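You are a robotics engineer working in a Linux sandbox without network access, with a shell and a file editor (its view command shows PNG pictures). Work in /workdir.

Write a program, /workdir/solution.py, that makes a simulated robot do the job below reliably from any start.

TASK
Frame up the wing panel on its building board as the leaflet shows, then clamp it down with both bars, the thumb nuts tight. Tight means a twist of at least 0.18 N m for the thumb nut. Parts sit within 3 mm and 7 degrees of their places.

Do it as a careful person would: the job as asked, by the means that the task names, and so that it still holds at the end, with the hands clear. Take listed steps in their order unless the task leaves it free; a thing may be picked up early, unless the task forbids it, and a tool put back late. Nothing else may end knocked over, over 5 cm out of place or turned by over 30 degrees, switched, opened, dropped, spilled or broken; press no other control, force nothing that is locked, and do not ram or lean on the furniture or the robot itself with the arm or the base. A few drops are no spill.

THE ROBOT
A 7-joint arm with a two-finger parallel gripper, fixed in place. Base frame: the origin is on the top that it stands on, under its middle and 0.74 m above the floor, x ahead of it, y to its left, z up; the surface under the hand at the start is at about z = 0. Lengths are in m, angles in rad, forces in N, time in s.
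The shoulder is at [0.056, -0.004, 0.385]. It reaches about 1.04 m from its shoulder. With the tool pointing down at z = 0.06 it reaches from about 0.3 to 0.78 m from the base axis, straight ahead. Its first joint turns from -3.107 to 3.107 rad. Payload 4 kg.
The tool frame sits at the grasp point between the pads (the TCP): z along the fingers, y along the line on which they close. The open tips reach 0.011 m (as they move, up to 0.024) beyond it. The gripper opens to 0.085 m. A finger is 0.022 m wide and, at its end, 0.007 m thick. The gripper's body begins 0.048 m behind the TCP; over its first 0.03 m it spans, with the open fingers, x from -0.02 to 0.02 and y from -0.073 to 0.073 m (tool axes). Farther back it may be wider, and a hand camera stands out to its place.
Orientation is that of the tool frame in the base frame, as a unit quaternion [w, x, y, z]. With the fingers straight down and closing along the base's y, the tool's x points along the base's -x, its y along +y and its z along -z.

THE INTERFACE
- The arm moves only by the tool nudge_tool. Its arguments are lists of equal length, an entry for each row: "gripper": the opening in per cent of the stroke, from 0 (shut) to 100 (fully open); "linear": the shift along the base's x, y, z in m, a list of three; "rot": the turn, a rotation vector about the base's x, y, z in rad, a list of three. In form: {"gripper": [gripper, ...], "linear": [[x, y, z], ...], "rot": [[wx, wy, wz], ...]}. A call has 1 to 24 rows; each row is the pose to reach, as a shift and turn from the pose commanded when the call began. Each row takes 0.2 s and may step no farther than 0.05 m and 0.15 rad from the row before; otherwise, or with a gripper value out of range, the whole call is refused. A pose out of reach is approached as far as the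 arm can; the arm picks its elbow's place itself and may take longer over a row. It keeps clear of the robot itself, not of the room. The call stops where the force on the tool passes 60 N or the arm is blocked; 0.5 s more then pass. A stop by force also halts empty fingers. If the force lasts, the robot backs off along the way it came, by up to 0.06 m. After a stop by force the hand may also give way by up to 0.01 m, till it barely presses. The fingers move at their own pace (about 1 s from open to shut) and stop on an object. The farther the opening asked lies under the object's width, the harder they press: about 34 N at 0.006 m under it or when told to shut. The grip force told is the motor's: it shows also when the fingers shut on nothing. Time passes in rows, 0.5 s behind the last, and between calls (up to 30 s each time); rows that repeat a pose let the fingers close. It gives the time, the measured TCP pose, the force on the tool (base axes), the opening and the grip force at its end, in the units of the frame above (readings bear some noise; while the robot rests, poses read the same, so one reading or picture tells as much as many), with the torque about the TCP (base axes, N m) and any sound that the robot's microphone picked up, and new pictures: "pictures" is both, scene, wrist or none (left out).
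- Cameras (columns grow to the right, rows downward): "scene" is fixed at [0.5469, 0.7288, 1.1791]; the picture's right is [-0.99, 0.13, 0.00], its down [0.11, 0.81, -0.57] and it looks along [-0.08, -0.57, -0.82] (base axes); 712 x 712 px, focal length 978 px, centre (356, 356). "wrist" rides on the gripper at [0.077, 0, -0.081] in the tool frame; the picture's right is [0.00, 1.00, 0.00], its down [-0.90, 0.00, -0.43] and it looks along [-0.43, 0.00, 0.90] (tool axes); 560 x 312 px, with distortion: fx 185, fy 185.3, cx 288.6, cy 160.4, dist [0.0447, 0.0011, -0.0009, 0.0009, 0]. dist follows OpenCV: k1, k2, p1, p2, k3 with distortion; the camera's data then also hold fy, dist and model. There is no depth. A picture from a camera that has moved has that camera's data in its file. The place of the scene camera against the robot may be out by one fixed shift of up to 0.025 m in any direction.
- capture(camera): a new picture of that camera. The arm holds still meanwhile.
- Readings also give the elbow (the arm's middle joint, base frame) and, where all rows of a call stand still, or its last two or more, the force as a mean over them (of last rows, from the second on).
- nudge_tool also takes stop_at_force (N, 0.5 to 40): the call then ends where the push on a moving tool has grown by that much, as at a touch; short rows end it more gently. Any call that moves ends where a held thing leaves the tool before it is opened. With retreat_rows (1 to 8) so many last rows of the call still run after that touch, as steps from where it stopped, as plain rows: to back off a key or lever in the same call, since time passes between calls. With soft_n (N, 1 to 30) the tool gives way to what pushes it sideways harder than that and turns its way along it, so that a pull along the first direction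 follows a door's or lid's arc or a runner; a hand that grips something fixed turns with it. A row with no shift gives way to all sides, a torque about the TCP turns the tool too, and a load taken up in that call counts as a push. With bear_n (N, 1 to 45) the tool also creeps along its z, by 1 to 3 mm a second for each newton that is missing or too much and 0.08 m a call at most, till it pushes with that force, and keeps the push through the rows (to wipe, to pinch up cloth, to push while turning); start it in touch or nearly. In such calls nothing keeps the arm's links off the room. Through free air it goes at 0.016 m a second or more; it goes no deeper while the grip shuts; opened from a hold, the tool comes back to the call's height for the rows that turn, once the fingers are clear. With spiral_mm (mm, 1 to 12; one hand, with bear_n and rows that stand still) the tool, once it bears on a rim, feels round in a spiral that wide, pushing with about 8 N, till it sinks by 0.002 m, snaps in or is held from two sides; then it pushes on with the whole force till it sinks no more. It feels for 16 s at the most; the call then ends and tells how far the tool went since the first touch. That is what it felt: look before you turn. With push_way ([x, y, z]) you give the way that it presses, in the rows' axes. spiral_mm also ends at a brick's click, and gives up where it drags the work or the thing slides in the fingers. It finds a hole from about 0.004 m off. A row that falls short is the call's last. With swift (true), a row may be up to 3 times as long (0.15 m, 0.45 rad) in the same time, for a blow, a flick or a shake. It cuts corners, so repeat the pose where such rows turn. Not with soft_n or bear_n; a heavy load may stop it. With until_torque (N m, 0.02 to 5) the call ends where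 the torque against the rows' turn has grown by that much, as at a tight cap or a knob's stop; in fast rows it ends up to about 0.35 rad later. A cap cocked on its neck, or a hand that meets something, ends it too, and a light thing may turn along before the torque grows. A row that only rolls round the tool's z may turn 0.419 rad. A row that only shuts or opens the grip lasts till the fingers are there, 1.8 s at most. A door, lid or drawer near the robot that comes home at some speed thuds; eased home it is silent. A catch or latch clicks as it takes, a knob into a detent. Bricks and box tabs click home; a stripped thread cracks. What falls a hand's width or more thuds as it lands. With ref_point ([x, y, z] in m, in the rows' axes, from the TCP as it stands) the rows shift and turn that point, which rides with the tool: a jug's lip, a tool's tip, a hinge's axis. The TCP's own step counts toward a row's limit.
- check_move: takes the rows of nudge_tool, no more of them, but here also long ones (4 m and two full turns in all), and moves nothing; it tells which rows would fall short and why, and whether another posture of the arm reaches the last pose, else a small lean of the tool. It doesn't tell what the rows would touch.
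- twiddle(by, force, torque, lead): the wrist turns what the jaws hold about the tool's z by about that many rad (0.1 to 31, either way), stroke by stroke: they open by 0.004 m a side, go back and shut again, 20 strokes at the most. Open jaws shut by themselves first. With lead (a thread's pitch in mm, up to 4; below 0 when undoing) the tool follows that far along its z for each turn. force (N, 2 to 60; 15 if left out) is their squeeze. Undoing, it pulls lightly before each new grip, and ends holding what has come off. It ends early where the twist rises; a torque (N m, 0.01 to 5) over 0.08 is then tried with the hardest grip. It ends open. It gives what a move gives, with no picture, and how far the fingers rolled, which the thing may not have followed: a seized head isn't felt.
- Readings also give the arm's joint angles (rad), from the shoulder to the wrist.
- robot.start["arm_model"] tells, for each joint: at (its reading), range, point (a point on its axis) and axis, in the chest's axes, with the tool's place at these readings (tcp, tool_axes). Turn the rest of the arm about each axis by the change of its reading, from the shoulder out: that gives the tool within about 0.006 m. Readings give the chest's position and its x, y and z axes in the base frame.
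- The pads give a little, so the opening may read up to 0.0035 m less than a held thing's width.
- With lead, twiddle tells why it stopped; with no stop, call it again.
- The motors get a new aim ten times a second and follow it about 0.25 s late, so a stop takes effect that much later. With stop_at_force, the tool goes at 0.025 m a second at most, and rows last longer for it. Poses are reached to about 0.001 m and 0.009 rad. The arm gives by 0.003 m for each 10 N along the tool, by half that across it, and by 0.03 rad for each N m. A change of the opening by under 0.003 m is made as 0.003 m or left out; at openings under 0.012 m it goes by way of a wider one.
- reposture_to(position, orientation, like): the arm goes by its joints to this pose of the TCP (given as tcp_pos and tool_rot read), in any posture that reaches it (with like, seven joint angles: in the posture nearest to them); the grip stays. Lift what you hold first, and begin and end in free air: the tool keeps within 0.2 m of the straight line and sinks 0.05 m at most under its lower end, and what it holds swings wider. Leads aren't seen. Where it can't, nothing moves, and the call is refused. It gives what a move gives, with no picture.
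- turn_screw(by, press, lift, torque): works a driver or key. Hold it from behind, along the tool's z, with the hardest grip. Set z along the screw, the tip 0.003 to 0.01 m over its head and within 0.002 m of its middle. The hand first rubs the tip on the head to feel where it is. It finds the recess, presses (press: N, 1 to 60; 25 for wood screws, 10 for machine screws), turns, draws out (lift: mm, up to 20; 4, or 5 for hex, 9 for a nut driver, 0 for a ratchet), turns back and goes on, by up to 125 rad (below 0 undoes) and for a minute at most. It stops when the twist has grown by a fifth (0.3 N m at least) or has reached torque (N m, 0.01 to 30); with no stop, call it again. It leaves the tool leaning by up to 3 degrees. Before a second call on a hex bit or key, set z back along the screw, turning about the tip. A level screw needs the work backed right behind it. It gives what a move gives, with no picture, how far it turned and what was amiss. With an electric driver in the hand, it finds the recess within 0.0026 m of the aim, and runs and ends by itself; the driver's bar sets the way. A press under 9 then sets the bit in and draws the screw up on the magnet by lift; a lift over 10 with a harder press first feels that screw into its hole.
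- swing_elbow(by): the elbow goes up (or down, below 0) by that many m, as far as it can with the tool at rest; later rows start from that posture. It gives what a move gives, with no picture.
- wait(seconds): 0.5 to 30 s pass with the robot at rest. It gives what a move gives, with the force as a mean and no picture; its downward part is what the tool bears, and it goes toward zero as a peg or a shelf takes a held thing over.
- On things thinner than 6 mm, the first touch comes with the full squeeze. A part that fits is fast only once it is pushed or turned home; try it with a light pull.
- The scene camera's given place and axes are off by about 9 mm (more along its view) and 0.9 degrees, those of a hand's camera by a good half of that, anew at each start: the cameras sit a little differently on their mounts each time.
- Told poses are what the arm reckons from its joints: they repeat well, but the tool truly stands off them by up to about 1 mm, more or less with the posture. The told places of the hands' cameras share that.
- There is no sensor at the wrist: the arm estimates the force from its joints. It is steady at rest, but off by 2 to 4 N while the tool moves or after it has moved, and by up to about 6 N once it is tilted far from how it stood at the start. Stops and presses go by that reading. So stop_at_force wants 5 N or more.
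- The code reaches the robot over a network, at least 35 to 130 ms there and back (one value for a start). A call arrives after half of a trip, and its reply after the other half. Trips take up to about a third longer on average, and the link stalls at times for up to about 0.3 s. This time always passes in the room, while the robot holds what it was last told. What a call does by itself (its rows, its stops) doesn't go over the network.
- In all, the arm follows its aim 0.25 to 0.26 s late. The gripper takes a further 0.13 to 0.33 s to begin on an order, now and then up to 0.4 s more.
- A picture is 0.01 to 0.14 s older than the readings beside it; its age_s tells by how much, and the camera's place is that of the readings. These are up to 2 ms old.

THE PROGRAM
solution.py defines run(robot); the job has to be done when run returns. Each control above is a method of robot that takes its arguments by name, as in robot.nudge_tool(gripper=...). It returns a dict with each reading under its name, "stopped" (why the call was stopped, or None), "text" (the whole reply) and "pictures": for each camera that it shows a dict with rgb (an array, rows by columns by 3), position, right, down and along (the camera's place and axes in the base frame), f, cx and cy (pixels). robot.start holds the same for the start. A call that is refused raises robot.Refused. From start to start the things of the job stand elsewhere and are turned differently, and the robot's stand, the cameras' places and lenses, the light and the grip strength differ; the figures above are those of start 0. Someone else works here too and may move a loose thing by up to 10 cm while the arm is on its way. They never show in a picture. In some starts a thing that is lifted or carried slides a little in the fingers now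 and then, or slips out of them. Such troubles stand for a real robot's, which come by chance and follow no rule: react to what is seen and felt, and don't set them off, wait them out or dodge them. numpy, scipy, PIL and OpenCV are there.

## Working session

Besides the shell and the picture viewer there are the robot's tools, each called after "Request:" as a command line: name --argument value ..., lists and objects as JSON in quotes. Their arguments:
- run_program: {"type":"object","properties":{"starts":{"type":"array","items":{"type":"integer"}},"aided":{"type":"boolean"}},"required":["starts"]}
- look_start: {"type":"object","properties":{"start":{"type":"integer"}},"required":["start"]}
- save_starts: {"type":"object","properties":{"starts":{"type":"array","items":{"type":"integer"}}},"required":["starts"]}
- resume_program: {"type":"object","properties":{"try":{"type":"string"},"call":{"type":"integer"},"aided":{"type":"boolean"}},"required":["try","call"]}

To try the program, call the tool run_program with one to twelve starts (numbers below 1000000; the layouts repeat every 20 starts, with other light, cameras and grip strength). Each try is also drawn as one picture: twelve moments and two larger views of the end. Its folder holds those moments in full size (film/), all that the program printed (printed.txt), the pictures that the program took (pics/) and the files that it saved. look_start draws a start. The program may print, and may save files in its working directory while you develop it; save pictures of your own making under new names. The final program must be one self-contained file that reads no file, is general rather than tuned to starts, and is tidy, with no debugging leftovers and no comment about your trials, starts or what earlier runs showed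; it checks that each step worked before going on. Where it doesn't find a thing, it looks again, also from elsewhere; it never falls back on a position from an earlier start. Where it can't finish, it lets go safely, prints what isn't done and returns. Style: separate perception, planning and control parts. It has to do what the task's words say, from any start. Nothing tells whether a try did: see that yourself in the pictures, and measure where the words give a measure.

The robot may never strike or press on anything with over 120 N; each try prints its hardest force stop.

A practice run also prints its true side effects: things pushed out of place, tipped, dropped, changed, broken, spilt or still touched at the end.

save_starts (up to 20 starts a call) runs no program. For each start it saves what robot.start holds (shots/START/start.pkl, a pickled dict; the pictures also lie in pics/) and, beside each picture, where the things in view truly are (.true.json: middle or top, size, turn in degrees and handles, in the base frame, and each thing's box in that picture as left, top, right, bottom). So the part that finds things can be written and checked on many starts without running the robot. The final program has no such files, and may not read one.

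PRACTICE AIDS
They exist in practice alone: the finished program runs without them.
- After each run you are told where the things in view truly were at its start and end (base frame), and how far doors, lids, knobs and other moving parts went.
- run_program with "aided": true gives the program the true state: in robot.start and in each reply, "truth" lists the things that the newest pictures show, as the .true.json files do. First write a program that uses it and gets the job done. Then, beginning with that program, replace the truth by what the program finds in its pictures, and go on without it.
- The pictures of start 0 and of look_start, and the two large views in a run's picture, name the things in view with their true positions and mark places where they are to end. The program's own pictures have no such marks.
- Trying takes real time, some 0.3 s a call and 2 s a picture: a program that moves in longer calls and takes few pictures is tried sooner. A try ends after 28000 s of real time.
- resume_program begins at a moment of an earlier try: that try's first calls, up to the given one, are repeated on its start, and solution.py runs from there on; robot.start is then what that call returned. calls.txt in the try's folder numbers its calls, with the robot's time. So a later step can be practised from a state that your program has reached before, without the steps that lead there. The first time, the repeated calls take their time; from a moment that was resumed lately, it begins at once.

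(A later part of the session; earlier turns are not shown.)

```bash
cd /workdir; cat src/c_perception.py
```

```text
# ======================================================================================
# Perception
# ======================================================================================

# A picture from the hand, with the tool's told pose, the joint angles and the opening beside it.
Shot = namedtuple("Shot", "picture tool joints opening")


def told_camera(picture):
    return pose_from_axes(picture["position"], [picture[key] for key in ("right", "down", "along")])


def project(picture, camera, points):
    """The pixels of points, and which of them are within the picture."""
    local = (points - camera[:3, 3]) @ camera[:3, :3]
    x, y = np.moveaxis(local[..., :2] / np.maximum(local[..., 2:], 1e-3), -1, 0)
    k1, k2, p1, p2, k3 = picture.get("dist", np.zeros(5))
    r2 = np.minimum(x * x + y * y, 9.0)
    radial = 1 + r2 * (k1 + r2 * (k2 + r2 * k3))
    column = picture["cx"] + picture["f"] * (x * radial + 2 * p1 * x * y + p2 * (r2 + 2 * x * x))
    row = picture["cy"] + picture.get("fy", picture["f"]) * (
        y * radial + p1 * (r2 + 2 * y * y) + 2 * p2 * x * y)
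    height, width = picture["rgb"].shape[:2]
    within = (local[..., 2] > 0.02) & (column > 3) & (column < width - 4)
    return np.stack([column, row], axis=-1), within & (row > 3) & (row < height - 4)


def sample(image, pixels):
    return ndimage.map_coordinates(image, [pixels[..., 1], pixels[..., 0]], order=1, mode="nearest")


def ground_grid(middle, half_size, step):
    xs, ys = (centre + np.arange(-half, half, step) for centre, half in zip(middle, half_size))
    return np.stack(np.broadcast_arrays(xs[None, :], ys[:, None], 0.0), axis=-1)


def rectify(image, pixels):
    return cv2.remap(image, pixels.astype(np.float32), None, cv2.INTER_LINEAR)


def peaks(profiles, offsets):
    """The place and height of each profile's top, and whether that lies clear of the ends."""
    rows = np.arange(len(profiles))
    best = profiles.argmax(axis=1)
    inner = np.clip(best, 1, len(offsets) - 2)
    before, top, after = (profiles[rows, inner + k] for k in (-1, 0, 1))
    shift = np.clip(0.5 * (before - after) / (before - 2 * top + after - 1e-12), -1, 1)
    return offsets[inner] + shift * (offsets[1] - offsets[0]), top, best == inner


def jacobian(function):
    """The derivative of a function of a small twist."""
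    here = function(np.zeros(6))
    return np.stack([(function(1e-6 * axis) - here) / 1e-6 for axis in np.eye(6)], axis=-1)


def robust_step(slopes, misses, scale, noise, prior_miss, prior_spread):
    """The step that best removes the misses, with outliers discounted, and its information."""
    step = np.zeros(slopes.shape[1])
    for _ in range(8):
        weights = 1 / (1 + ((misses - slopes @ step) / scale) ** 2) ** 2 / noise ** 2
        information = slopes.T @ (slopes * weights[:, None]) + np.diag(prior_spread ** -2.0)
        step = np.linalg.solve(information,
                               slopes.T @ (weights * misses) + prior_miss / prior_spread ** 2)
    return step, information


class Plan:
    """Finds the building board in a picture by what is printed on it."""

    Sighting = namedtuple("Sighting", "camera information matches")
    STEP = 3 * MM

    def __init__(self):
        marks = [(x, y, 1, 0, width) for x, width in RIB_LINES for y in range(-47, 48, 4)
                 if all(abs(y - line) > 4 for line, _ in SPAN_LINES)]
        marks += [(x, y, 0, 1, width) for y, width in SPAN_LINES for x in range(-183, 152, 4)
                  if abs(x - RIB_STATIONS).min() > 5 and min(abs(x - s) for s in POST_STATIONS) > 8]
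        marks = np.array(marks, float)
        self.points = np.insert(marks[:, :2], 2, BOARD_TOP, axis=1) * MM
        self.across = np.insert(marks[:, 2:4], 2, 0, axis=1)
        self.half_widths = marks[:, 4] * MM / 2
        self.template, self.template_corner = self._draw()

    def _draw(self):
        """The board from above, as warmth and lightness."""
        corner = np.array([BOARD_X[0], BOARD_Y[0]]) - 9
        image = np.zeros((BOARD_Y[1] + 9 - corner[1], BOARD_X[1] + 9 - corner[0], 2), np.float32)

        def fill(xs, ys, look):
            (left, top), (right, bottom) = np.round(np.c_[xs, ys] - corner).astype(int)
            image[top:bottom, left:right] = look

        image[:] = -0.05, 0.55
        fill(BOARD_X, BOARD_Y, (0.45, 0.55))
        inset = np.array([BOARD_RIM, -BOARD_RIM])
        fill(BOARD_X + inset, BOARD_Y + inset, (0, 1))
        for y, width in SPAN_LINES:
            fill((-197, 157), (y - width / 2, y + width / 2), (-0.13, 0.85))
        for x, width in RIB_LINES:
            fill((x - width / 2, x + width / 2), (-51, 51), (0.4 if x < -130 else -0.3, 0.45))
        for block in JIG_BLOCKS:
            low, high = block.corners.min(axis=0) / MM, block.corners.max(axis=0) / MM
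            fill((low[0], high[0]), (low[1], high[1]), (-0.35, 0.6))
        shrink = MM / self.STEP
        small = cv2.resize(image, None, fx=shrink, fy=shrink, interpolation=cv2.INTER_AREA)
        return self._sharpened(small), (corner + 0.5 / shrink) * MM

    @staticmethod
    def _sharpened(image):
        band = cv2.GaussianBlur(image, (0, 0), 1.0) - cv2.GaussianBlur(image, (0, 0), 5.0)
        return band * np.float32([1, 0.25])

    def _guesses(self, picture, camera, middle, radius, yaws, lifts):
        """The best matching camera poses, for a board turned by any of the yaws."""
        rgb = cv2.GaussianBlur(picture["rgb"].astype(np.float32), (0, 0), 0.8)
        light = rgb.mean(axis=2)
        looks = np.dstack([(rgb[..., 0] - rgb[..., 2]) / (rgb[..., 0] + rgb[..., 2] + 40),
                           light / np.percentile(light, 98)]).astype(np.float32)
        grid = ground_grid((0, 0), (radius + 0.23, radius + 0.11), self.STEP) + BOARD_TOP * MM * Z
        guesses = []
        for yaw, lift in itertools.product(yaws, lifts):
            frame = pose((*middle, lift), yaw * Z)
            pixels, _ = project(picture, inv(frame) @ camera, grid)
            scores = cv2.matchTemplate(self._sharpened(rectify(looks, pixels)), self.template,
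                                       cv2.TM_CCORR)
            _, score, _, (column, row) = cv2.minMaxLoc(scores)
            board = frame @ pose((*(grid[row, column, :2] - self.template_corner), 0))
            guesses.append((score, inv(board) @ camera))
        return [guess for _, guess in sorted(guesses, key=lambda entry: -entry[0])[:4]]

    def _measure(self, picture, camera, reach):
        """Which marks are seen, where, and the picture's direction across each."""
        red = picture["rgb"][..., 0] / np.float32(255)
        along = np.cross(self.across, Z)
        pixels, within = project(picture, camera, self.points)
        zoom = norm(project(picture, camera, self.points + MM * self.across)[0] - pixels, axis=1)
        offsets = np.linspace(-reach, reach, 41)

        def shade(place):
            line = self.points[:, None] + self.across[:, None] * (place[:, None] + offsets)[..., None]
            return sum(sample(red, project(picture, camera, line + k * MM * along[:, None])[0])
                       for k in (-1.2, 0, 1.2)) / 3

        margin = np.maximum(0.6, 0.8 / np.maximum(zoom, 0.2)) * MM
        sides = np.array([shade(side * (self.half_widths + margin))
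                          - shade(side * (self.half_widths - margin)) for side in (1, -1)])
        depth = ndimage.gaussian_filter1d(sides.sum(axis=0), 0.4 * MM / np.ptp(offsets[:2]), axis=1)
        place, _, clear = peaks(depth, offsets)
        weak, strong = np.sort(sides[:, np.arange(len(depth)), depth.argmax(axis=1)], axis=0)
        seen = within & clear & (zoom > 0.4) & (weak > 0.03) & (weak > 0.55 * strong)
        found = (self.points + self.across * place[:, None])[seen]
        pixels = project(picture, camera, found)[0]
        tangents = unit(project(picture, camera, found + MM * along[seen])[0] - pixels)
        return seen, pixels, tangents[:, ::-1] * (1, -1)

    def refine(self, picture, camera, reaches=(7, 4, 2, 1.5, 1.5)):
        """The camera's pose that puts the plan's lines on the picture's, or None."""
        for reach in reaches:
            seen, pixels, normals = self._measure(picture, camera, reach * MM)
            if seen.sum() < 60:
                return None

            def places(twist):
                shown = project(picture, camera @ twisted(twist), self.points[seen])[0]
                return ((shown - pixels) * normals).sum(axis=1)

            slopes, misses = jacobian(places), -places(np.zeros(6))
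            step, information = robust_step(slopes, misses, 0.4 * reach, 0.4, np.zeros(6),
                                            np.full(6, 0.03))
            camera = camera @ twisted(step)
        good = np.abs(misses - slopes @ step) < 0.4
        if min((good & (self.across[seen, axis] > 0)).sum() for axis in (0, 1)) < 35:
            return None
        return self.Sighting(camera, information, good.sum())

    def search(self, picture, camera, middle, radius, yaws, lifts=(0,)):
        """The best sighting of a board within a radius of the middle, or None."""
        sightings = [self.refine(picture, guess)
                     for guess in self._guesses(picture, camera, middle, radius, yaws, lifts)]
        return max(filter(None, sightings), key=lambda sighting: sighting.matches, default=None)

    @staticmethod
    def paper_colour(sightings):
        """The colour of bare paper in pairs of a shot and a sighting."""
        spots = np.array([(x, y, BOARD_TOP) for x in RIB_STATIONS[:-1] + 19
                          for y in (-40, -11, 14, 40) if x not in POST_STATIONS]) * MM
        colours = []
        for shot, seen in sightings:
            pixels, within = project(shot.picture, seen.camera, spots)
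            columns, rows = pixels[within].round().astype(int).T
            colours.extend(shot.picture["rgb"][rows, columns].astype(float))
        colours = np.array([colour for colour in colours if colour.min() > 0.75 * colour.max() > 60])
        unclipped = colours[colours.max(axis=1) < 250]
        colours = unclipped if len(unclipped) >= 8 else colours
        return np.median(colours / colours[:, 1:2], axis=0) * np.median(colours[:, 1])


class Calibration:
    """Where the board stands, how the hand's camera sits, and how far the joints read off."""

    # Spreads of the camera's mount, of the board's pose and of the joints' offsets.
    SPREAD = np.r_[[0.007] * 3, [0.01] * 3, 0.03, 0.03, 0.0005, 0.0003, 0.0003, 0.05, [0.0015] * 7]
    SIGHTING_FLOOR = np.diag(np.r_[[0.0001] * 3, [0.0003] * 3] ** 2)

    def __init__(self, chain, board):
        self.chain, self.board = chain, board
        self.mount, self.offsets = np.eye(4), np.zeros(7)
        self.white = np.full(3, 255.0)

    def from_told(self, joints):
        """Takes told poses at about these joint angles to the board frame."""
        tool, slopes = self.chain.forward(joints)
        error = slopes @ self.offsets
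        return inv(self.board) @ pose(tool[:3, 3] + error[:3], error[3:]) @ pose(-tool[:3, 3])

    def camera(self, shot):
        return self.from_told(shot.joints) @ told_camera(shot.picture) @ self.mount

    def fit(self, sightings):
        """Fits itself to pairs of a wrist shot and a sighting; gives each pair's miss."""
        level = pose((*self.board[:2, 3], 0), heading_of(self.board[:3, 0]) * Z)
        weights = [np.linalg.cholesky(inv(inv(seen.information) + self.SIGHTING_FLOOR)).T
                   for _, seen in sightings]

        def misses(scaled):
            values = scaled * self.SPREAD
            self.mount, self.offsets = twisted(values[:6]), values[12:]
            self.board = level @ twisted(values[6:12])
            return [twist_of(inv(seen.camera) @ self.camera(shot)) for shot, seen in sightings]

        def residuals(scaled):
            return np.concatenate([w @ miss for w, miss in zip(weights, misses(scaled))] + [scaled])

        best = least_squares(residuals, np.zeros(len(self.SPREAD))).x
        best = least_squares(residuals, best, loss="soft_l1", f_scale=2.0).x
        return norm(np.array(misses(best))[:, :3], axis=1)


class View:
    """A calibrated picture, with the paints that make the parts stand out from their ground.

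    Where a nut mirrors a lamp it loses its colour, and the glare stands in for that.
    """

    def __init__(self, shot, calibration):
        self.picture, self.camera = shot.picture, calibration.camera(shot)
        self.eye = self.camera[:3, 3]
        self.tool = calibration.from_told(shot.joints) @ shot.tool
        self.rgb = cv2.GaussianBlur(shot.picture["rgb"].astype(np.float32), (0, 0), 0.5)
        self.glare = (self.rgb[..., 1] - 220) / 150
        self.rgb /= calibration.white
        red, green, blue = np.moveaxis(self.rgb, -1, 0)
        rival = np.maximum(red, blue)
        self.paints = {"warm": (red - blue) / (red + blue + 0.4),
                       "green": 1.5 * (green - rival) / (green + rival + 0.4)}
        hand = finger_prisms(round(shot.opening, 3)) + finger_prisms(0) * (shot.opening < 5 * MM)
        self.hand = Solids(placed(hand, self.tool))
        self.hand_mask = self.mask(placed(hand, self.tool), 2)

    def project(self, points):
        return project(self.picture, self.camera, points)

    def without(self, image, solids):
        """An image of this view, blank (NaN) where it shows the hand or the solids."""
        return np.where(self.hand_mask | self.mask(solids, 2), np.float32(np.nan), image)

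    def mask(self, solids, grow):
        """The pixels that placed prisms cover, widened by some pixels."""
        covered = np.zeros(self.rgb.shape[:2], np.uint8)
        shares = np.linspace(0, 1, 9)[:, None, None]
        for prism, at in solids:
            starts, ends = (apply(at, [edge[k] for edge in prism.edges]) for k in (0, 1))
            points = starts + shares * (ends - starts)
            ahead = (points - self.eye) @ self.camera[:3, 2] > 0.01
            pixels = np.clip(self.project(points)[0], -2000, 2000).round().astype(np.int32)
            pieces = [pixels[k:k + 2][ahead[k:k + 2]] for k in range(8)]
            if np.ptp(prism.corners, axis=0).max() < 0.15:
                pieces = [pixels[ahead]]
            for piece in pieces:
                if len(piece) > 2:
                    cv2.fillConvexPoly(covered, cv2.convexHull(piece), 1)
        return cv2.dilate(covered, np.ones((2 * grow + 1,) * 2, np.uint8)) > 0


class Surroundings:
    """What may hide a part in a picture, or stand behind it in the same paint."""

    def __init__(self, parts, paint):
        self.alike = Solids(BROWN_PATCHES + solids_of(p for p in parts if p.kind.paint == paint))
        self.hiding = Solids(BOARD + solids_of(parts))


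class Outline:
    """The points of a part's silhouette that a view shows against a plain ground."""

    LEAST_CONTRAST = 0.035

    def __init__(self, view, part, surroundings):
        kind, self.view, self.paint = part.kind, view, view.paints[part.kind.paint]
< truncated lines 301-364 >
...edges in the views, by about the spread.

    The spread's shifts and turns go by the given axes in the part's frame. The search may begin at
    some slide along the part. The fit's support is the share of the outline that the views bear out.
    """
    surroundings = Surroundings(others, guess.kind.paint)
    spread, basis = np.r_[spread, [0.4] * len(views)], np.kron(np.eye(2), axes)
    at, swell = guess.pose @ pose(slide * guess.kind.axis), np.zeros(len(views))
    for reach in reaches:
        outlines = [Outline(view, Part(guess.kind, at), surroundings) for view in views]
        places, shown, slopes = map(np.concatenate, zip(*(o.measure(at, reach) for o in outlines)))
        which = np.repeat(np.eye(len(views)), [len(o.points) for o in outlines], axis=0)
        slopes, misses = np.hstack([slopes @ basis, which]), places - which @ swell
        step, _ = robust_step(slopes[shown], misses[shown], 0.45 * reach, 0.8,
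                              np.r_[twist_of(inv(at) @ guess.pose) @ basis, -swell], spread)
        at, swell = at @ twisted(basis @ step[:6]), swell + step[6:]
    good = shown & (np.abs(misses - slopes @ step) < 0.9)
    return Fit(Part(guess.kind, at), good.sum() / max(len(good), 1), good.sum())


def aligned(kind, middle, axis):
    """The pose of a part with its long axis in a direction, and with no roll about that."""
    return (pose(middle, (heading_of(axis) - heading_of(kind.axis)) * Z)
            @ pose(turn=np.arcsin(axis[2]) * np.cross(kind.axis, Z)))


def steady_fit(guess, level, views, others):
    """The best fit of a part that lies steady on a level top, about where the guess does."""
    kind, fits = guess.kind, []
    spread = [3 * MM, 3 * MM, 0.3 * MM, 0.01 * DEG, 0.01 * DEG, 2 * DEG]
    for rest, way in itertools.product(kind.rests(), (1, -1)):
        at = raised(aligned(kind, guess.middle * FLAT, way * guess.axis * FLAT) @ rest, level)
        fit = fit_part(Part(kind, at), views, others, spread, axes=rest[:3, :3].T)
        fits.append((worth_of(fit) + 0.025 * way, fit))
    return max(fits, key=lambda pair: pair[0])[1]


def rest_fit(guess, views, others, play):
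    """Fits a part that lies within some play of a guess, and as squarely as the views allow."""
    kind, at = guess.kind, guess.pose
    spread = np.r_[[play] * 3, [play / max(kind.length / 2, 0.04)] * 3]
    spread[3 + kind.along] = 3 * DEG
    fits = [fit_part(guess, views, others, spread)]
    for axis in (kind.along, kind.across):
        lean = wrapped(4 * np.arctan2(at[2, (axis + 1) % 3], at[2, (axis + 2) % 3])) / 4
        if abs(lean) > 15 * DEG or abs(at[2, axis]) > 0.9:
            break
        at = at @ pose(turn=-lean * np.eye(3)[axis])
        spread[3 + axis] = 0.01 * DEG
        fits.append(fit_part(Part(kind, at), views, others, spread))
    return max(zip(fits, (0, 0.12, 0.17)), key=lambda pair: pair[0].support + pair[1])[0]


def best_views(part, views, count):
    """The views that show the most of a part, and show it largest."""
    points = apply(part.pose, part.kind.points[::3])

    def worth(view):
        pixels, within = view.project(points)
        columns, rows = pixels[within].astype(int).T
        return (~view.hand_mask[rows, columns] / norm(points[within] - view.eye, axis=1) ** 2).sum()

    return sorted(views, key=worth, reverse=True)[:count]


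def lay_flat(views, images, grid):
    """Each view's image on a level grid of points; blank (NaN) where it has no steep look at them."""
    coarse, flats = grid[::4, ::4], []
    for view, image in zip(views, images):
        pixels, within = view.project(coarse)
        pixels[~within | (unit(view.eye - coarse)[..., 2] < 0.55)] = np.nan
        pixels = cv2.warpAffine(np.float32(pixels), np.diag([4.0, 4, 0])[:2], grid.shape[1::-1],
                                borderValue=(np.nan,) * 2)
        flats.append(np.where(np.isnan(pixels[..., 0]), np.nan, rectify(image, pixels)))
    return np.array(flats)


def consensus(flats, share):
    """The value that all but a share of the flats reach; blank where under two have one."""
    count = np.isfinite(flats).sum(axis=0)
    level = np.take_along_axis(np.sort(flats, axis=0), np.int32(count * share)[None], axis=0)[0]
    return np.where(count >= 2, level, np.nan)


def painted(views, paint, known, grid, heights):
    """How strongly most views show a paint on a grid at each height; blank (NaN) where hidden."""
    images = [view.without(view.paints[paint], BROWN_PATCHES + solids_of(known)) for view in views]
    return np.array([consensus(lay_flat(views, images, grid + height * Z), 0.25)
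                     for height in heights])


Blob = namedtuple("Blob", "middle axis length width")


def find_blobs(views, paint, middle, half_size):
    """Level patches of a paint, at the heights where parts are laid out."""
    step, heights = 1.5 * MM, np.arange(6, 27, 4) * MM
    grid, blobs = ground_grid(middle, half_size, step), []
    for height, level in zip(heights, painted(views, paint, [], grid, heights)):
        for least in (0.035, 0.07, 0.14):
            contours, _ = cv2.findContours(np.uint8(level > least), cv2.RETR_EXTERNAL,
                                           cv2.CHAIN_APPROX_NONE)
            for centre, sides, angle in map(cv2.minAreaRect, contours):
                blobs.append(Blob(grid[0, 0] + (*np.multiply(centre, step), height),
                                  direction((angle + 90 * (sides[1] > sides[0])) * DEG),
                                  (max(sides) + 1) * step, (min(sides) + 1) * step))
    return [blob for blob in blobs if blob.length > 0.015]


class Streaks:
    """Finds straight runs of a kind's paint and length, even if they slope or are partly hidden."""

    CELL, STEP = np.array([2, 2, 4]) * MM, 3 * MM

    def __init__(self, kind, views, known, middle, half_size):
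        self.kind, grid = kind, ground_grid(middle, half_size, self.CELL[0])
        self.corner = grid[0, 0] + self.CELL[2] / 2 * Z
        paint = painted(views, kind.paint, known, grid, self.corner[2] + self.CELL[2] * np.arange(15))
        size = int((max(kind.width, kind.height) + 16 * MM) / self.CELL[0])
        narrow = np.minimum(ndimage.white_tophat(np.fmax(paint, 0), (1, size, size)), 0.12)
        blur = (kind.width + kind.height) / 12 / self.CELL[0]
        self.evidence = ndimage.gaussian_filter(narrow - 0.012 * np.isfinite(paint), (0.6, blur, blur))
        self.axes = np.array([unit(direction(yaw) + rise * MM / max(kind.length, 0.1) * Z)
                              for yaw in np.arange(0, np.pi, 5 * MM / kind.length)
                              for rise in range(-48, 49, 8)])

    def through(self, seed):
        """The best run through a point: its mean evidence, and the blob that it makes."""
        count = int(self.kind.length / self.STEP)
        reach = np.arange(-count, count + 1) * self.STEP
        cells = (seed - self.corner + self.axes[:, None] * reach[:, None]) / self.CELL
        sums = ndimage.map_coordinates(self.evidence, cells.T[::-1], order=1, mode="grid-constant",
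                                       cval=0).cumsum(axis=0)
        runs = sums[count:] - sums[:-count]
        first, way = np.unravel_index(runs.argmax(), runs.shape)
        middle = seed + (reach[first] + (count + 1) * self.STEP / 2) * self.axes[way]
        return runs.max() / count, Blob(middle, self.axes[way], self.kind.length, self.kind.width)

    def near(self, spot):
        """The runs, with the plainest and the nearest to a spot first."""
        def nearness(points):
            return np.exp(-norm((points - spot) * FLAT, axis=-1) / 0.25)

        tops = self.evidence == np.maximum(ndimage.maximum_filter(self.evidence, (5, 7, 7)), 0.01)
        seeds = self.corner + np.argwhere(tops)[:, ::-1] * self.CELL
        seeds, runs = seeds[np.argsort(-self.evidence[tops] * nearness(seeds))], []
        while len(seeds) and len(runs) < 40:
            score, blob = self.through(seeds[0])
            runs.append((score * nearness(blob.middle), blob))
            offsets = (seeds - blob.middle) * FLAT
            seeds = seeds[(norm(np.cross(offsets, unit(blob.axis * FLAT)), axis=1) > 12 * MM)
                          | (norm(offsets, axis=1) > blob.length / 2 + 12 * MM)]
        return [blob for _, blob in sorted(runs, key=lambda run: -run[0])]


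def has_colour(kind, blob, views):
    """Whether a blob's hue, between yellow (0) and red (1), is that of a kind."""
    points = blob.middle + np.linspace(-0.4, 0.4, 25)[:, None] * blob.length * blob.axis
    colours = [np.zeros((1, 3))]
    for view in views:
        pixels, within = view.project(points)
        columns, rows = pixels[within & (unit(view.eye - points)[:, 2] > 0.8)].round().astype(int).T
        colours.append(view.rgb[rows, columns][view.paints["warm"][rows, columns] > 0.1])
    red, green, blue = np.concatenate(colours).sum(axis=0)
    return kind.redness[0] < (red - green) / (red - blue + 1e-9) < kind.redness[1]


def best_guess(kind, middle, axis, views, others, rolls=ROLLS, sway=SWAY):
    """The best fit of a part at any of the rolls, along an axis or (if clearly better) against it."""
    spread = [6 * MM] * 3 + [sway, sway, 4 * DEG]
    guesses, fits = [], []
    for roll, way in itertools.product(rolls, (1, -1)):
        guess = aligned(kind, middle, way * axis) @ pose(turn=roll * kind.axis)
        if not any(np.allclose(guess, old @ twin) for old in guesses for twin in kind.symmetries):
            guesses.append(guess)
            fit = fit_part(Part(kind, guess), views, others, spread)
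            fits.append((worth_of(fit) + 0.06 * way + 0.03 * (roll == 0), fit))
    return max(fits, key=lambda pair: pair[0])[1]


def fit_blob(kind, blob, likely_axis, views, others, **freedom):
    """The best fit of a part to a blob, in the views that show it best."""
    axis = blob.axis * (1 if blob.axis @ likely_axis > 0 else -1)
    nearest = best_views(Part(kind, aligned(kind, blob.middle, axis)), views, 7)
    return best_guess(kind, blob.middle, axis, nearest, others, **freedom)


def slid_fit(fit, views, others):
    """A long part's fit, moved along itself if that clearly suits its ends better."""
    kind = fit.part.kind
    rivals = [rest_fit(Part(kind, fit.part.pose @ pose(slide * MM * kind.axis)), views, others, 3 * MM)
              for slide in both_ways(*range(10, 61, 10))]
    return max([fit, *rivals], key=lambda rival: (
        rival.matches * (2 - 1 / max(rival.support, 0.1)) + 12 * (rival is fit)))


def refit(part, views, others, ground):
    """Fits a part about where it was thought to be, even if it has rolled over or slid there."""
    kind, fit = part.kind, rest_fit(part, views, others, 3 * MM)
    if kind.is_long and not is_over_board(fit.part.middle):
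        fit = slid_fit(fit, views, others)
    upright = fit.part.stance is kind.upright
    if fit.support < 0.8 or not upright:
        rivals = [best_guess(kind, fit.part.middle + 7 * MM * way, fit.part.axis, views, others)
                  for way in (0, fit.part.axis, -fit.part.axis, Z)]
        rival = rest_fit(max(rivals, key=worth_of).part, views, others, 2 * MM)
        fit = rival if worth_of(rival) > worth_of(fit) + 0.1 * upright else fit
    level = ground.top_at(fit.part.middle)
    lies_flat = fit.part.bottom < level + 2.5 * MM and abs(fit.part.axis[2]) * kind.length < 3 * MM
    if lies_flat or kind is NUT:
        rival = steady_fit(fit.part, level, views, others)
        enough = min(worth_of(fit) - 0.12, 0.72 if kind is NUT else 1)
        fit = rival if worth_of(rival) > enough else fit
    at = max((fit.part.pose @ twin for twin in kind.symmetries), key=lambda at: round(at[2, 2]))
    return fit._replace(part=Part(kind, at))


def identify(blobs, kind, views, known):
    """The upright parts of a kind that the blobs turn out to be."""
    fits, tried = [], []
    for blob in sorted(blobs, key=lambda blob: abs(blob.length - kind.length - 3 * MM)):
        sure = [fit.part for fit in fits if fit.support > 0.8]
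        if (abs(blob.length - kind.length) < 9 * MM + 0.01 * kind.length
                and -5 * MM < blob.width - kind.width < 13 * MM
                and sum(norm((blob.middle - other)[:2]) < 9 * MM for other in tried) < 5
                and not any(part.covers(blob.middle) for part in known + sure)
                and has_colour(kind, blob, views)):
            tried.append(blob.middle)
            fit = fit_blob(kind, blob, kind.axis, views, known + sure, rolls=[0], sway=2 * DEG)
            if fit.support > 0.55 and fit.matches > 30 and is_possible(fit.part, known):
                fits.append(fit)
    distinct = []
    for fit in sorted(fits, key=lambda fit: -fit.support):
        if not any(other.covers(fit.part.middle) for other in distinct):
            distinct.append(fit.part)
    return distinct


def find_kit(views, middle, half_size):
    """The parts that the views show laid out in an area."""
    kinds = sorted(dict.fromkeys(seat.kind for seat in SEATS), key=lambda kind: -kind.length)
    found = []
    for paint in ("green", "warm"):
        blobs = find_blobs(views, paint, middle, half_size)
        for kind in kinds:
            found += identify(blobs, kind, views, found) if kind.paint == paint else []
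    return found


def find_strays(lost, views, known, middle, half_size):
    """Parts like a lost one that the views show in an area, however they lie."""
    kind = lost.kind
    blobs = Streaks(kind, views, known, middle, half_size).near(lost.middle)
    for blob in itertools.islice((blob for blob in blobs if has_colour(kind, blob, views)), 8):
        fit = fit_blob(kind, blob, lost.axis, views, known)
        if fit.support > 0.45 and fit.matches > 20 and is_possible(fit.part, known):
            yield fit.part


def find_leaflet(views, beyond):
    """The near corner of the leaflet's stand: the line of its foot and its end; or None.

    Its footprint is where no view shows the table's own tint.
    """
    grid = ground_grid((0.25, beyond + 0.045), (0.25, 0.045), 2 * MM)[::-1]
    images = [view.without(cv2.blur(view.paints["warm"], (3, 3)), []) for view in views]
    tint = np.fmin.reduce(lay_flat(views, images, grid))
    votes = np.nan_to_num(np.sign(tint - np.nanpercentile(tint, 30) - 0.03), nan=0.02)
    sums = votes.cumsum(axis=0).cumsum(axis=1)
    x, y, _ = grid[np.unravel_index(sums.argmax(), sums.shape)]
    return (y, x) if sums.max() > 200 else None


def is_bare(views, spot, half_size):
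    """Whether the views show plain table, and nothing else, around a spot's frame."""
    grid = apply(spot, ground_grid((0, 0), np.add(half_size, 5 * MM), 2 * MM))
    images = [view.without(np.log(view.rgb[..., 2] + 0.05), []) for view in views]
    steps = np.hypot(*np.gradient(lay_flat(views, images, grid), axis=(1, 2)))
    steps = consensus(steps, 0.5)[1:-5, 1:-5]
    return np.isnan(steps).mean() < 0.05 and not (steps > 0.07).any()
```

```bash
cd /workdir; cat src/g_builder.py
```

```text
class Builder:
    """Puts the parts in their seats, one by one."""

    HOVER = 24 * MM
    ATTEMPTS, PATIENCE = 20, 3000
    # Where to aim, across and along a part, each time that it does not go in.
    PROBES = np.array([(0, 0), (0, 1.5), (0, -1.5), (1, 0), (-1, 0), (0, 0), (1.5, 1), (-1.5, -1),
                       (-1.5, 1), (1.5, -1), (0, 3), (0, -3)]) * MM
    # Where the parts that slide home by themselves are let go, from their seats.
    RIB_START, TIP_START = pose(8.5 * MM * Z), pose((0.6 * MM, 0, 6.5 * MM))
    THREAD, PITCH, TORQUE = 6.5 * MM, 1.0, 0.3

    def __init__(self, robot):
        self.arm = Arm(robot)
        self.lookout = Lookout(self.arm)
        self.seated, self.tight = {}, set()

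    def build(self):
        self.lookout.survey()
        for seat in SEATS:
            self.install(seat)
        self.review()

    def is_done(self, part, seat):
        return misfit(part, seat) < 1 and (seat.kind is not NUT or seat in self.tight)

    def review(self):
        """Looks the panel over once more, and strikes off any part that has left its seat."""
        views = self.lookout.views_of(self.lookout.board_looks())
        for seat, part in list(self.seated.items()):
            fit = rest_fit(part, best_views(part, views, 7), self.lookout.others(part), MM)
            if fit.support < 0.5 or misfit(fit.part, seat) > 2:
                del self.seated[seat]

    def choose(self, seat):
        """The loose part of the seat's kind to go on with.

        One that lies on the frame comes first, then one that stands ready. Of those that block one
        another, the fallen one is dealt with.
        """
        lookout = self.lookout
        loose = [p for p in lookout.parts if p.kind is seat.kind and p not in self.seated.values()]
        if not loose:
            loose = [lookout.search(seat, lookout.parts)]
            lookout.parts += loose

        def rank(part):
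            has_room = self.arm.space.clutter(lookout.others(part)).has_room(part)
            return (not is_over_board(part.middle), not has_room, has_room != (part.pose[2, 2] > 0.95),
                    norm(part.middle - seat.middle))

        return min(loose, key=rank)

    def install(self, seat):
        """Works on a seat until the camera shows a part home in it."""
        probes = itertools.cycle(self.PROBES)
        for _ in range(self.ATTEMPTS):
            if self.arm.reading["time_s"] > self.PATIENCE:
                break
            part = self.choose(seat)
            try:
                self.advance(part, seat, probes)
            except Setback:
                self.let_go()
            self.lookout.locate(part)
            if self.is_done(part, seat):
                part.pose, self.seated[seat] = seat.pose, part
                return
        raise Trouble(f"the {seat.kind.name} would not go home")

    def advance(self, part, seat, probes):
        """Puts a part in its seat or, if it lies too badly for that, rearranges it."""
        between_combs = POST_STATIONS[0] <= round(seat.middle[0] / MM) <= POST_STATIONS[1]
        put_in = {NUT: self.screw_on, TIP_BLOCK: self.peg_on}.get(
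            seat.kind, self.slot_in if between_combs else self.start_in)
        if not lies_askew(part, seat):
            with contextlib.suppress(NoGrasp):
                return put_in(part, seat, probes)
        return self.rearrange(part)

    def withdraw(self, opening):
        """Opens the fingers and lifts them clear."""
        self.arm.set_opening(opening)
        self.arm.rise_to(Workspace.TRAVEL_HEIGHT)

    def let_go(self):
        """Sets down whatever the fingers still hold, and lifts them clear."""
        arm = self.arm
        for _ in range(3):
            with contextlib.suppress(Setback):
                if arm.is_holding:
                    arm.touch(raised(arm.tool, tip_reach(0) - arm.tool[2, 3]), 8)
                self.withdraw(arm.width + 7 * MM if arm.is_holding else arm.opening)
                return

    def take_aim(self, part, pick):
        """The pose for a pick, corrected by a last look at the part from just over it.

        A part that has been found here again and again is trusted even if this look is poor.
        """
        kind, lookout = part.kind, self.lookout
        spread = np.r_[[2 * MM] * 2, 0.3 * MM, [0.2 * DEG] * 2, 2 * MM / max(kind.length, 0.1)]
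        spread[kind.along] /= 20 if kind.is_long else 1
        fit = fit_part(part, [lookout.view()], lookout.others(part), spread,
                       axes=part.stance.turn[:3, :3])
        if fit.support >= 0.5 and fit.matches >= 10:
            pick, part.pose = fit.part.pose @ inv(part.pose) @ pick, fit.part.pose
        elif part.balks < 3:
            raise Setback("the part is not where it was")
        return pick

    def pick(self, part, stance, goals, leeway):
        """Takes up a part so that it can go to one of the goals; gives the grip and that goal."""
        arm = self.arm
        grasp, goal = arm.space.grasp(part, stance, self.lookout.others(part), goals, leeway)
        opening = arm.opening = round(grasp.bite.opening, 3)
        part.balks += 1
        arm.straighten()
        arm.travel(backed(grasp.pick, Workspace.APPROACH))
        pick = self.take_aim(part, grasp.pick)
        arm.settle_at(backed(pick, 0.02))
        if arm.touch(pick) > 2 * MM:
            raise Setback("the fingers met something on the way")
        if stance.height < 4 * MM:
            arm.bottom_out(5 * MM)
        arm.set_opening(0)
        slip = apply(inv(pick), arm.tool[:3, 3])
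        if stance is not part.stance and arm.width > stance.width + 2 * MM:
            arm.follow([raised(arm.tool, 8 * MM)], step=3 * MM, settle=3)
        is_square = stance is not part.kind.upright or -4.5 * MM < arm.width - stance.width < 2 * MM
        if not (arm.is_holding and is_square):
            arm.follow([pick], step=3 * MM)
            self.withdraw(opening)
            raise Setback("the fingers did not shut on the part")
        part.balks = 0
        return grasp.grip @ pose((slip[0], 0, slip[2])), goal

    def held(self, part, grip):
        """The grip, with any slide between the pads that the camera shows.

        Gives None for a tip block that has tilted there: it needs a truer aim than that allows.
        """
        arm, kind = self.arm, part.kind
        view, others = self.lookout.view(), self.lookout.others(part)
        spread = np.r_[0.1 * MM + 3 * MM * kind.axis, [0.02 * DEG] * 3]
        if kind is NUT:
            spread[kind.across] = 3 * MM
        if kind is TIP_BLOCK:
            spread[[kind.across, 5]] = 0.4 * MM, 1.5 * DEG
        fits = [fit_part(Part(kind, arm.tool @ inv(grip)), [view], others, spread, (9, 5, 2.5),
                         slide=slide * MM) for slide in (0, -5, 5)]
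        fit = max(fits, key=lambda fit: worth_of(fit) + 0.03 * (fit is fits[0]))
        if kind is TIP_BLOCK and fit.support < 0.8 and part.put_backs < 2:
            return None
        return inv(fit.part.pose) @ arm.tool if fit.matches >= 10 else grip

    @contextlib.contextmanager
    def holding(self, part, goals):
        """Takes a part to just over one of the goals; gives the tool's pose for that goal.

        A short part is first looked at in the fingers. When the block ends, the part is let go.
        """
        arm, kind = self.arm, part.kind
        grip, goal = self.pick(part, kind.upright, goals, EXACT)
        origin = part.pose
        with self.carrying(part, grip) as load:
            arm.travel(raised(goal @ grip, self.HOVER) if kind.is_long else
                       arm.space.unfolded(showing(Part(kind, goal), grip)), load)
            if not arm.is_holding:
                raise Setback("the fingers are empty")
            true_grip = grip if kind.is_long else self.held(part, grip)
        if true_grip is None:
            part.put_backs += 1
            self.set_down(part, grip, origin, squares=False)
            raise Setback("the part has tilted in the fingers")
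        with self.carrying(part, true_grip):
            yield goal @ true_grip
        self.withdraw(kind.width + 7 * MM)
        if misfit(part, Part(kind, goal)) < 1.5:
            part.pose = goal

    def lower(self, tool, probes, perch, depth=0.0):
        """Lowers the held part, and tries here and there while it perches so high up."""
        arm = self.arm
        along = direction(heading_and_tilt(tool)[0])
        for across_by, along_by in itertools.islice(probes, 5):
            aim = pose(across_by * np.cross(Z, along) + along_by * along) @ tool
            arm.rise_to(aim[2, 3] + self.HOVER - MM, step=8 * MM)
            arm.settle_at(raised(aim, self.HOVER))
            arm.touch(raised(aim, -depth), 12)
            if arm.tool[2, 3] < aim[2, 3] + perch:
                return

    def slot_in(self, part, seat, probes):
        """Lowers a strip, a rib or a bar to the bottom of its slots, or over its posts."""
        with self.holding(part, [seat.pose @ twin for twin in part.kind.symmetries]) as tool:
            self.lower(tool, probes, (3.5 if part.kind.is_long else 6) * MM, 2 * MM)

    def start_in(self, part, seat, probes):
        """Starts a rib in its slots and lets it slide home.

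        This is for ribs outside the combs, where any pressure would lever the spars out.
        """
        with self.holding(part, [self.RIB_START @ seat.pose]) as tool:
            self.lower(tool, [next(probes) / 2], 0)
        part.pose = seat.pose

    def peg_on(self, part, seat, probes):
        """Starts the tip block on its tenons and lets it slide home.

        It comes down wide of the main spar's shoulder, which stands higher than the tenons.
        """
        arm, wide = self.arm, pose(3 * MM * X)
        with self.holding(part, [self.TIP_START @ seat.pose]) as tool:
            aim = pose((*next(probes) / 2, 0)) @ tool
            arm.settle_at(wide @ raised(aim, self.HOVER))
            arm.follow([wide @ raised(aim, 3 * MM)], step=5 * MM, settle=1)
            arm.settle_at(raised(aim, 3 * MM))
            arm.touch(aim, 12)
        part.pose = seat.pose

    def screw_on(self, part, seat, probes):
        """Slips a nut over its stud, down to where the thread takes, and tightens it."""
        start = raised(seat.pose, self.THREAD)
        if norm((part.middle - seat.middle)[:2]) > 3 * MM or part.middle[2] > start[2, 3] + 3 * MM:
            goals = [start @ pose(turn=angle * Z) for angle in np.arange(0, 360, 30) * DEG]
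            with self.holding(part, goals) as tool:
                self.lower(tool, probes, 4 * MM)
        if self.tighten(seat):
            part.pose = seat.pose
            self.tight.add(seat)

    def tighten(self, seat):
        """Turns a nut down until it stands still against the torque; tells whether it got there."""
        arm, opening = self.arm, NUT.width + 9 * MM
        heading = heading_of(seat.middle - arm.space.shoulder)
        tool = seat.pose @ grip_on(NUT.upright, 0 * Z, heading, 0)
        stops = 0
        for _ in range(8):
            arm.opening = opening
            arm.straighten()
            arm.travel(raised(tool, self.HOVER))
            arm.settle_at(tool)
            turned, stopped = arm.twiddle(by=15, lead=self.PITCH, torque=self.TORQUE,
                                          force=40 if stops else 15)
            if arm.width < NUT.width:
                raise Setback("the fingers have lost the nut")
            stops += stopped
            if stops > 3 or stops > 1 and stopped and turned < 1:
                break
        self.withdraw(opening)
        return stops > 1

    def rearrange(self, part):
        """Brings a part that has fallen badly a step nearer to standing upright in the open."""
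        kind, stance = part.kind, part.stance
        if stance is kind.upright:
            ways = []
        elif stance.height > stance.width:
            ways = [self.tumble]
        elif kind is NUT:
            ways = [self.tip_on_edge]
        else:
            ways = [self.prop if kind.height > kind.width else self.topple]
        for way in (self.stand_up, *ways, self.lay_out):
            with contextlib.suppress(NoGrasp):
                return way(part)
        return self.drag(part)

    def berths(self, part, stance, roll=0.0, drop=0.0):
        """Poses for a part in a stance at bare spots; rolled further, and higher up, if asked."""
        kind = part.kind
        rest = pose((stance.height / 2 + drop) * Z, roll * kind.axis) @ inv(stance.turn)
        yaws = np.arange(0, 360, 45 if kind is NUT else 180) + 90 * kind.along
        return [spot @ pose(turn=yaw * DEG * Z) @ rest
                for spot in self.lookout.clearings(part) for yaw in yaws]

    @contextlib.contextmanager
    def carrying(self, part, grip):
        """Gives the held part as a load, and notes where the hand has it when the block ends."""
        try:
            yield Part(part.kind, inv(grip))
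        finally:
            part.pose = self.arm.tool @ inv(grip)

    def set_down(self, part, grip, goal, squares=True):
        """Puts the held part down at a goal; the fingers may shut once more to stand it square."""
        arm = self.arm
        with self.carrying(part, grip) as load:
            arm.travel(raised(goal @ grip, self.HOVER), load)
            arm.touch(raised(goal @ grip, -8 * MM), 8)
        part.pose, opening = goal, arm.width + (9 if arm.is_holding else 40) * MM
        if squares:
            arm.set_opening(opening)
            arm.set_opening(0)
        self.withdraw(opening)

    def stand_up(self, part):
        """Takes a part by its proper sides, however awkwardly, and stands it on a bare spot."""
        upright = part.kind.upright
        self.set_down(part, *self.pick(part, upright, self.berths(part, upright), LOOSE))

    def shift(self, part, goals):
        """Takes a part as it lies, and lays it the same way up at one of the goals."""
        leeway = RIB_NOSE if part.kind in RIBS and part.stance.width > part.stance.height else LOOSE
        self.set_down(part, *self.pick(part, part.stance, goals, leeway), squares=False)

    def lay_out(self, part):
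        self.shift(part, self.berths(part, part.stance))

    def prop(self, part):
        self.shift(part, self.arm.space.props(part, self.lookout.others(part)))

    def tip_on_edge(self, part):
        """Stands an upturned nut on its rim, by taking it at a lean and leaning the other way."""
        goals = self.arm.space.rim_stands(self.berths(part, NUT.stances[1]), self.lookout.others(part))
        self.set_down(part, *self.pick(part, part.stance, goals, LEANING), squares=False)

    def tumble(self, part):
        """Lets a part that stands on edge fall over toward upright, at a bare spot."""
        arm, stance = self.arm, part.stance
        roll = 40 * DEG * np.sign(turn_of(stance.turn) @ part.kind.axis)
        grip, goal = self.pick(part, stance, self.berths(part, stance, roll, 12 * MM), LOOSE)
        with self.carrying(part, grip) as load:
            arm.travel(raised(goal @ grip, self.HOVER), load)
            arm.follow([goal @ grip], step=8 * MM)
        part.pose = moved_to(goal, np.r_[goal[:2, 3], stance.height / 2])
        arm.set_opening(arm.width + 16 * MM)
        arm.follow([backed(goal @ grip, 2 * Workspace.APPROACH)], step=15 * MM)

    def topple(self, part):
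        """Turns a flat part a quarter over, by letting it tip on the lower pad of a raised hand.

        If it cannot be taken squarely and in balance, it is first just laid on a bare spot.
        """
        arm, kind, stance = self.arm, part.kind, part.stance
        grip, goal = self.pick(part, stance, self.berths(part, stance), LOOSE)
        tool = goal @ grip
        if (tool[2, 2] > -0.99 or abs(arm.width - stance.width) > 1.5 * MM
                or abs((grip[:3, 3] - kind.balance) @ kind.axis) > 7 * MM):
            return self.set_down(part, grip, goal, squares=False)
        side = 1 if grip[2, 1] > 0 else -1
        down, sloping = arm.space.ramp(side, np.arctan2(stance.height, stance.width) + 9 * DEG)
        with self.carrying(part, grip) as load:
            arm.travel(down, load)
            arm.travel(sloping)
            arm.set_opening(max(np.hypot(stance.width, stance.height) + 5 * MM, 14 * MM))
            arm.set_opening(0)
            arm.travel(down)
        turned = pose(turn=np.pi / 2 * unit(np.cross(side * tool[:3, 1], Z))) @ goal
        goal = moved_to(turned, np.r_[goal[:2, 3], stance.width / 2])
        return self.set_down(part, inv(goal) @ tool, goal)

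    def drag(self, part):
        """Slides a part along under the fingertips, to where there is room to take it."""
        arm = self.arm
        drags = arm.space.drags(part, self.lookout.others(part))
        if not drags:
            raise Trouble(f"the {part.kind.name} is stuck where the fingers cannot get at it")
        tool, shift = drags[part.balks // 2 % len(drags)]
        part.balks += 1
        arm.opening = 0.0
        arm.travel(raised(tool, self.HOVER))
        arm.touch(raised(tool, -6 * MM), 8)
        arm.follow([pose(shift) @ arm.tool], step=3 * MM, bear_n=6, push_way=[0, 0, -1])
        part.pose = pose(shift) @ part.pose
        self.withdraw(0)
```

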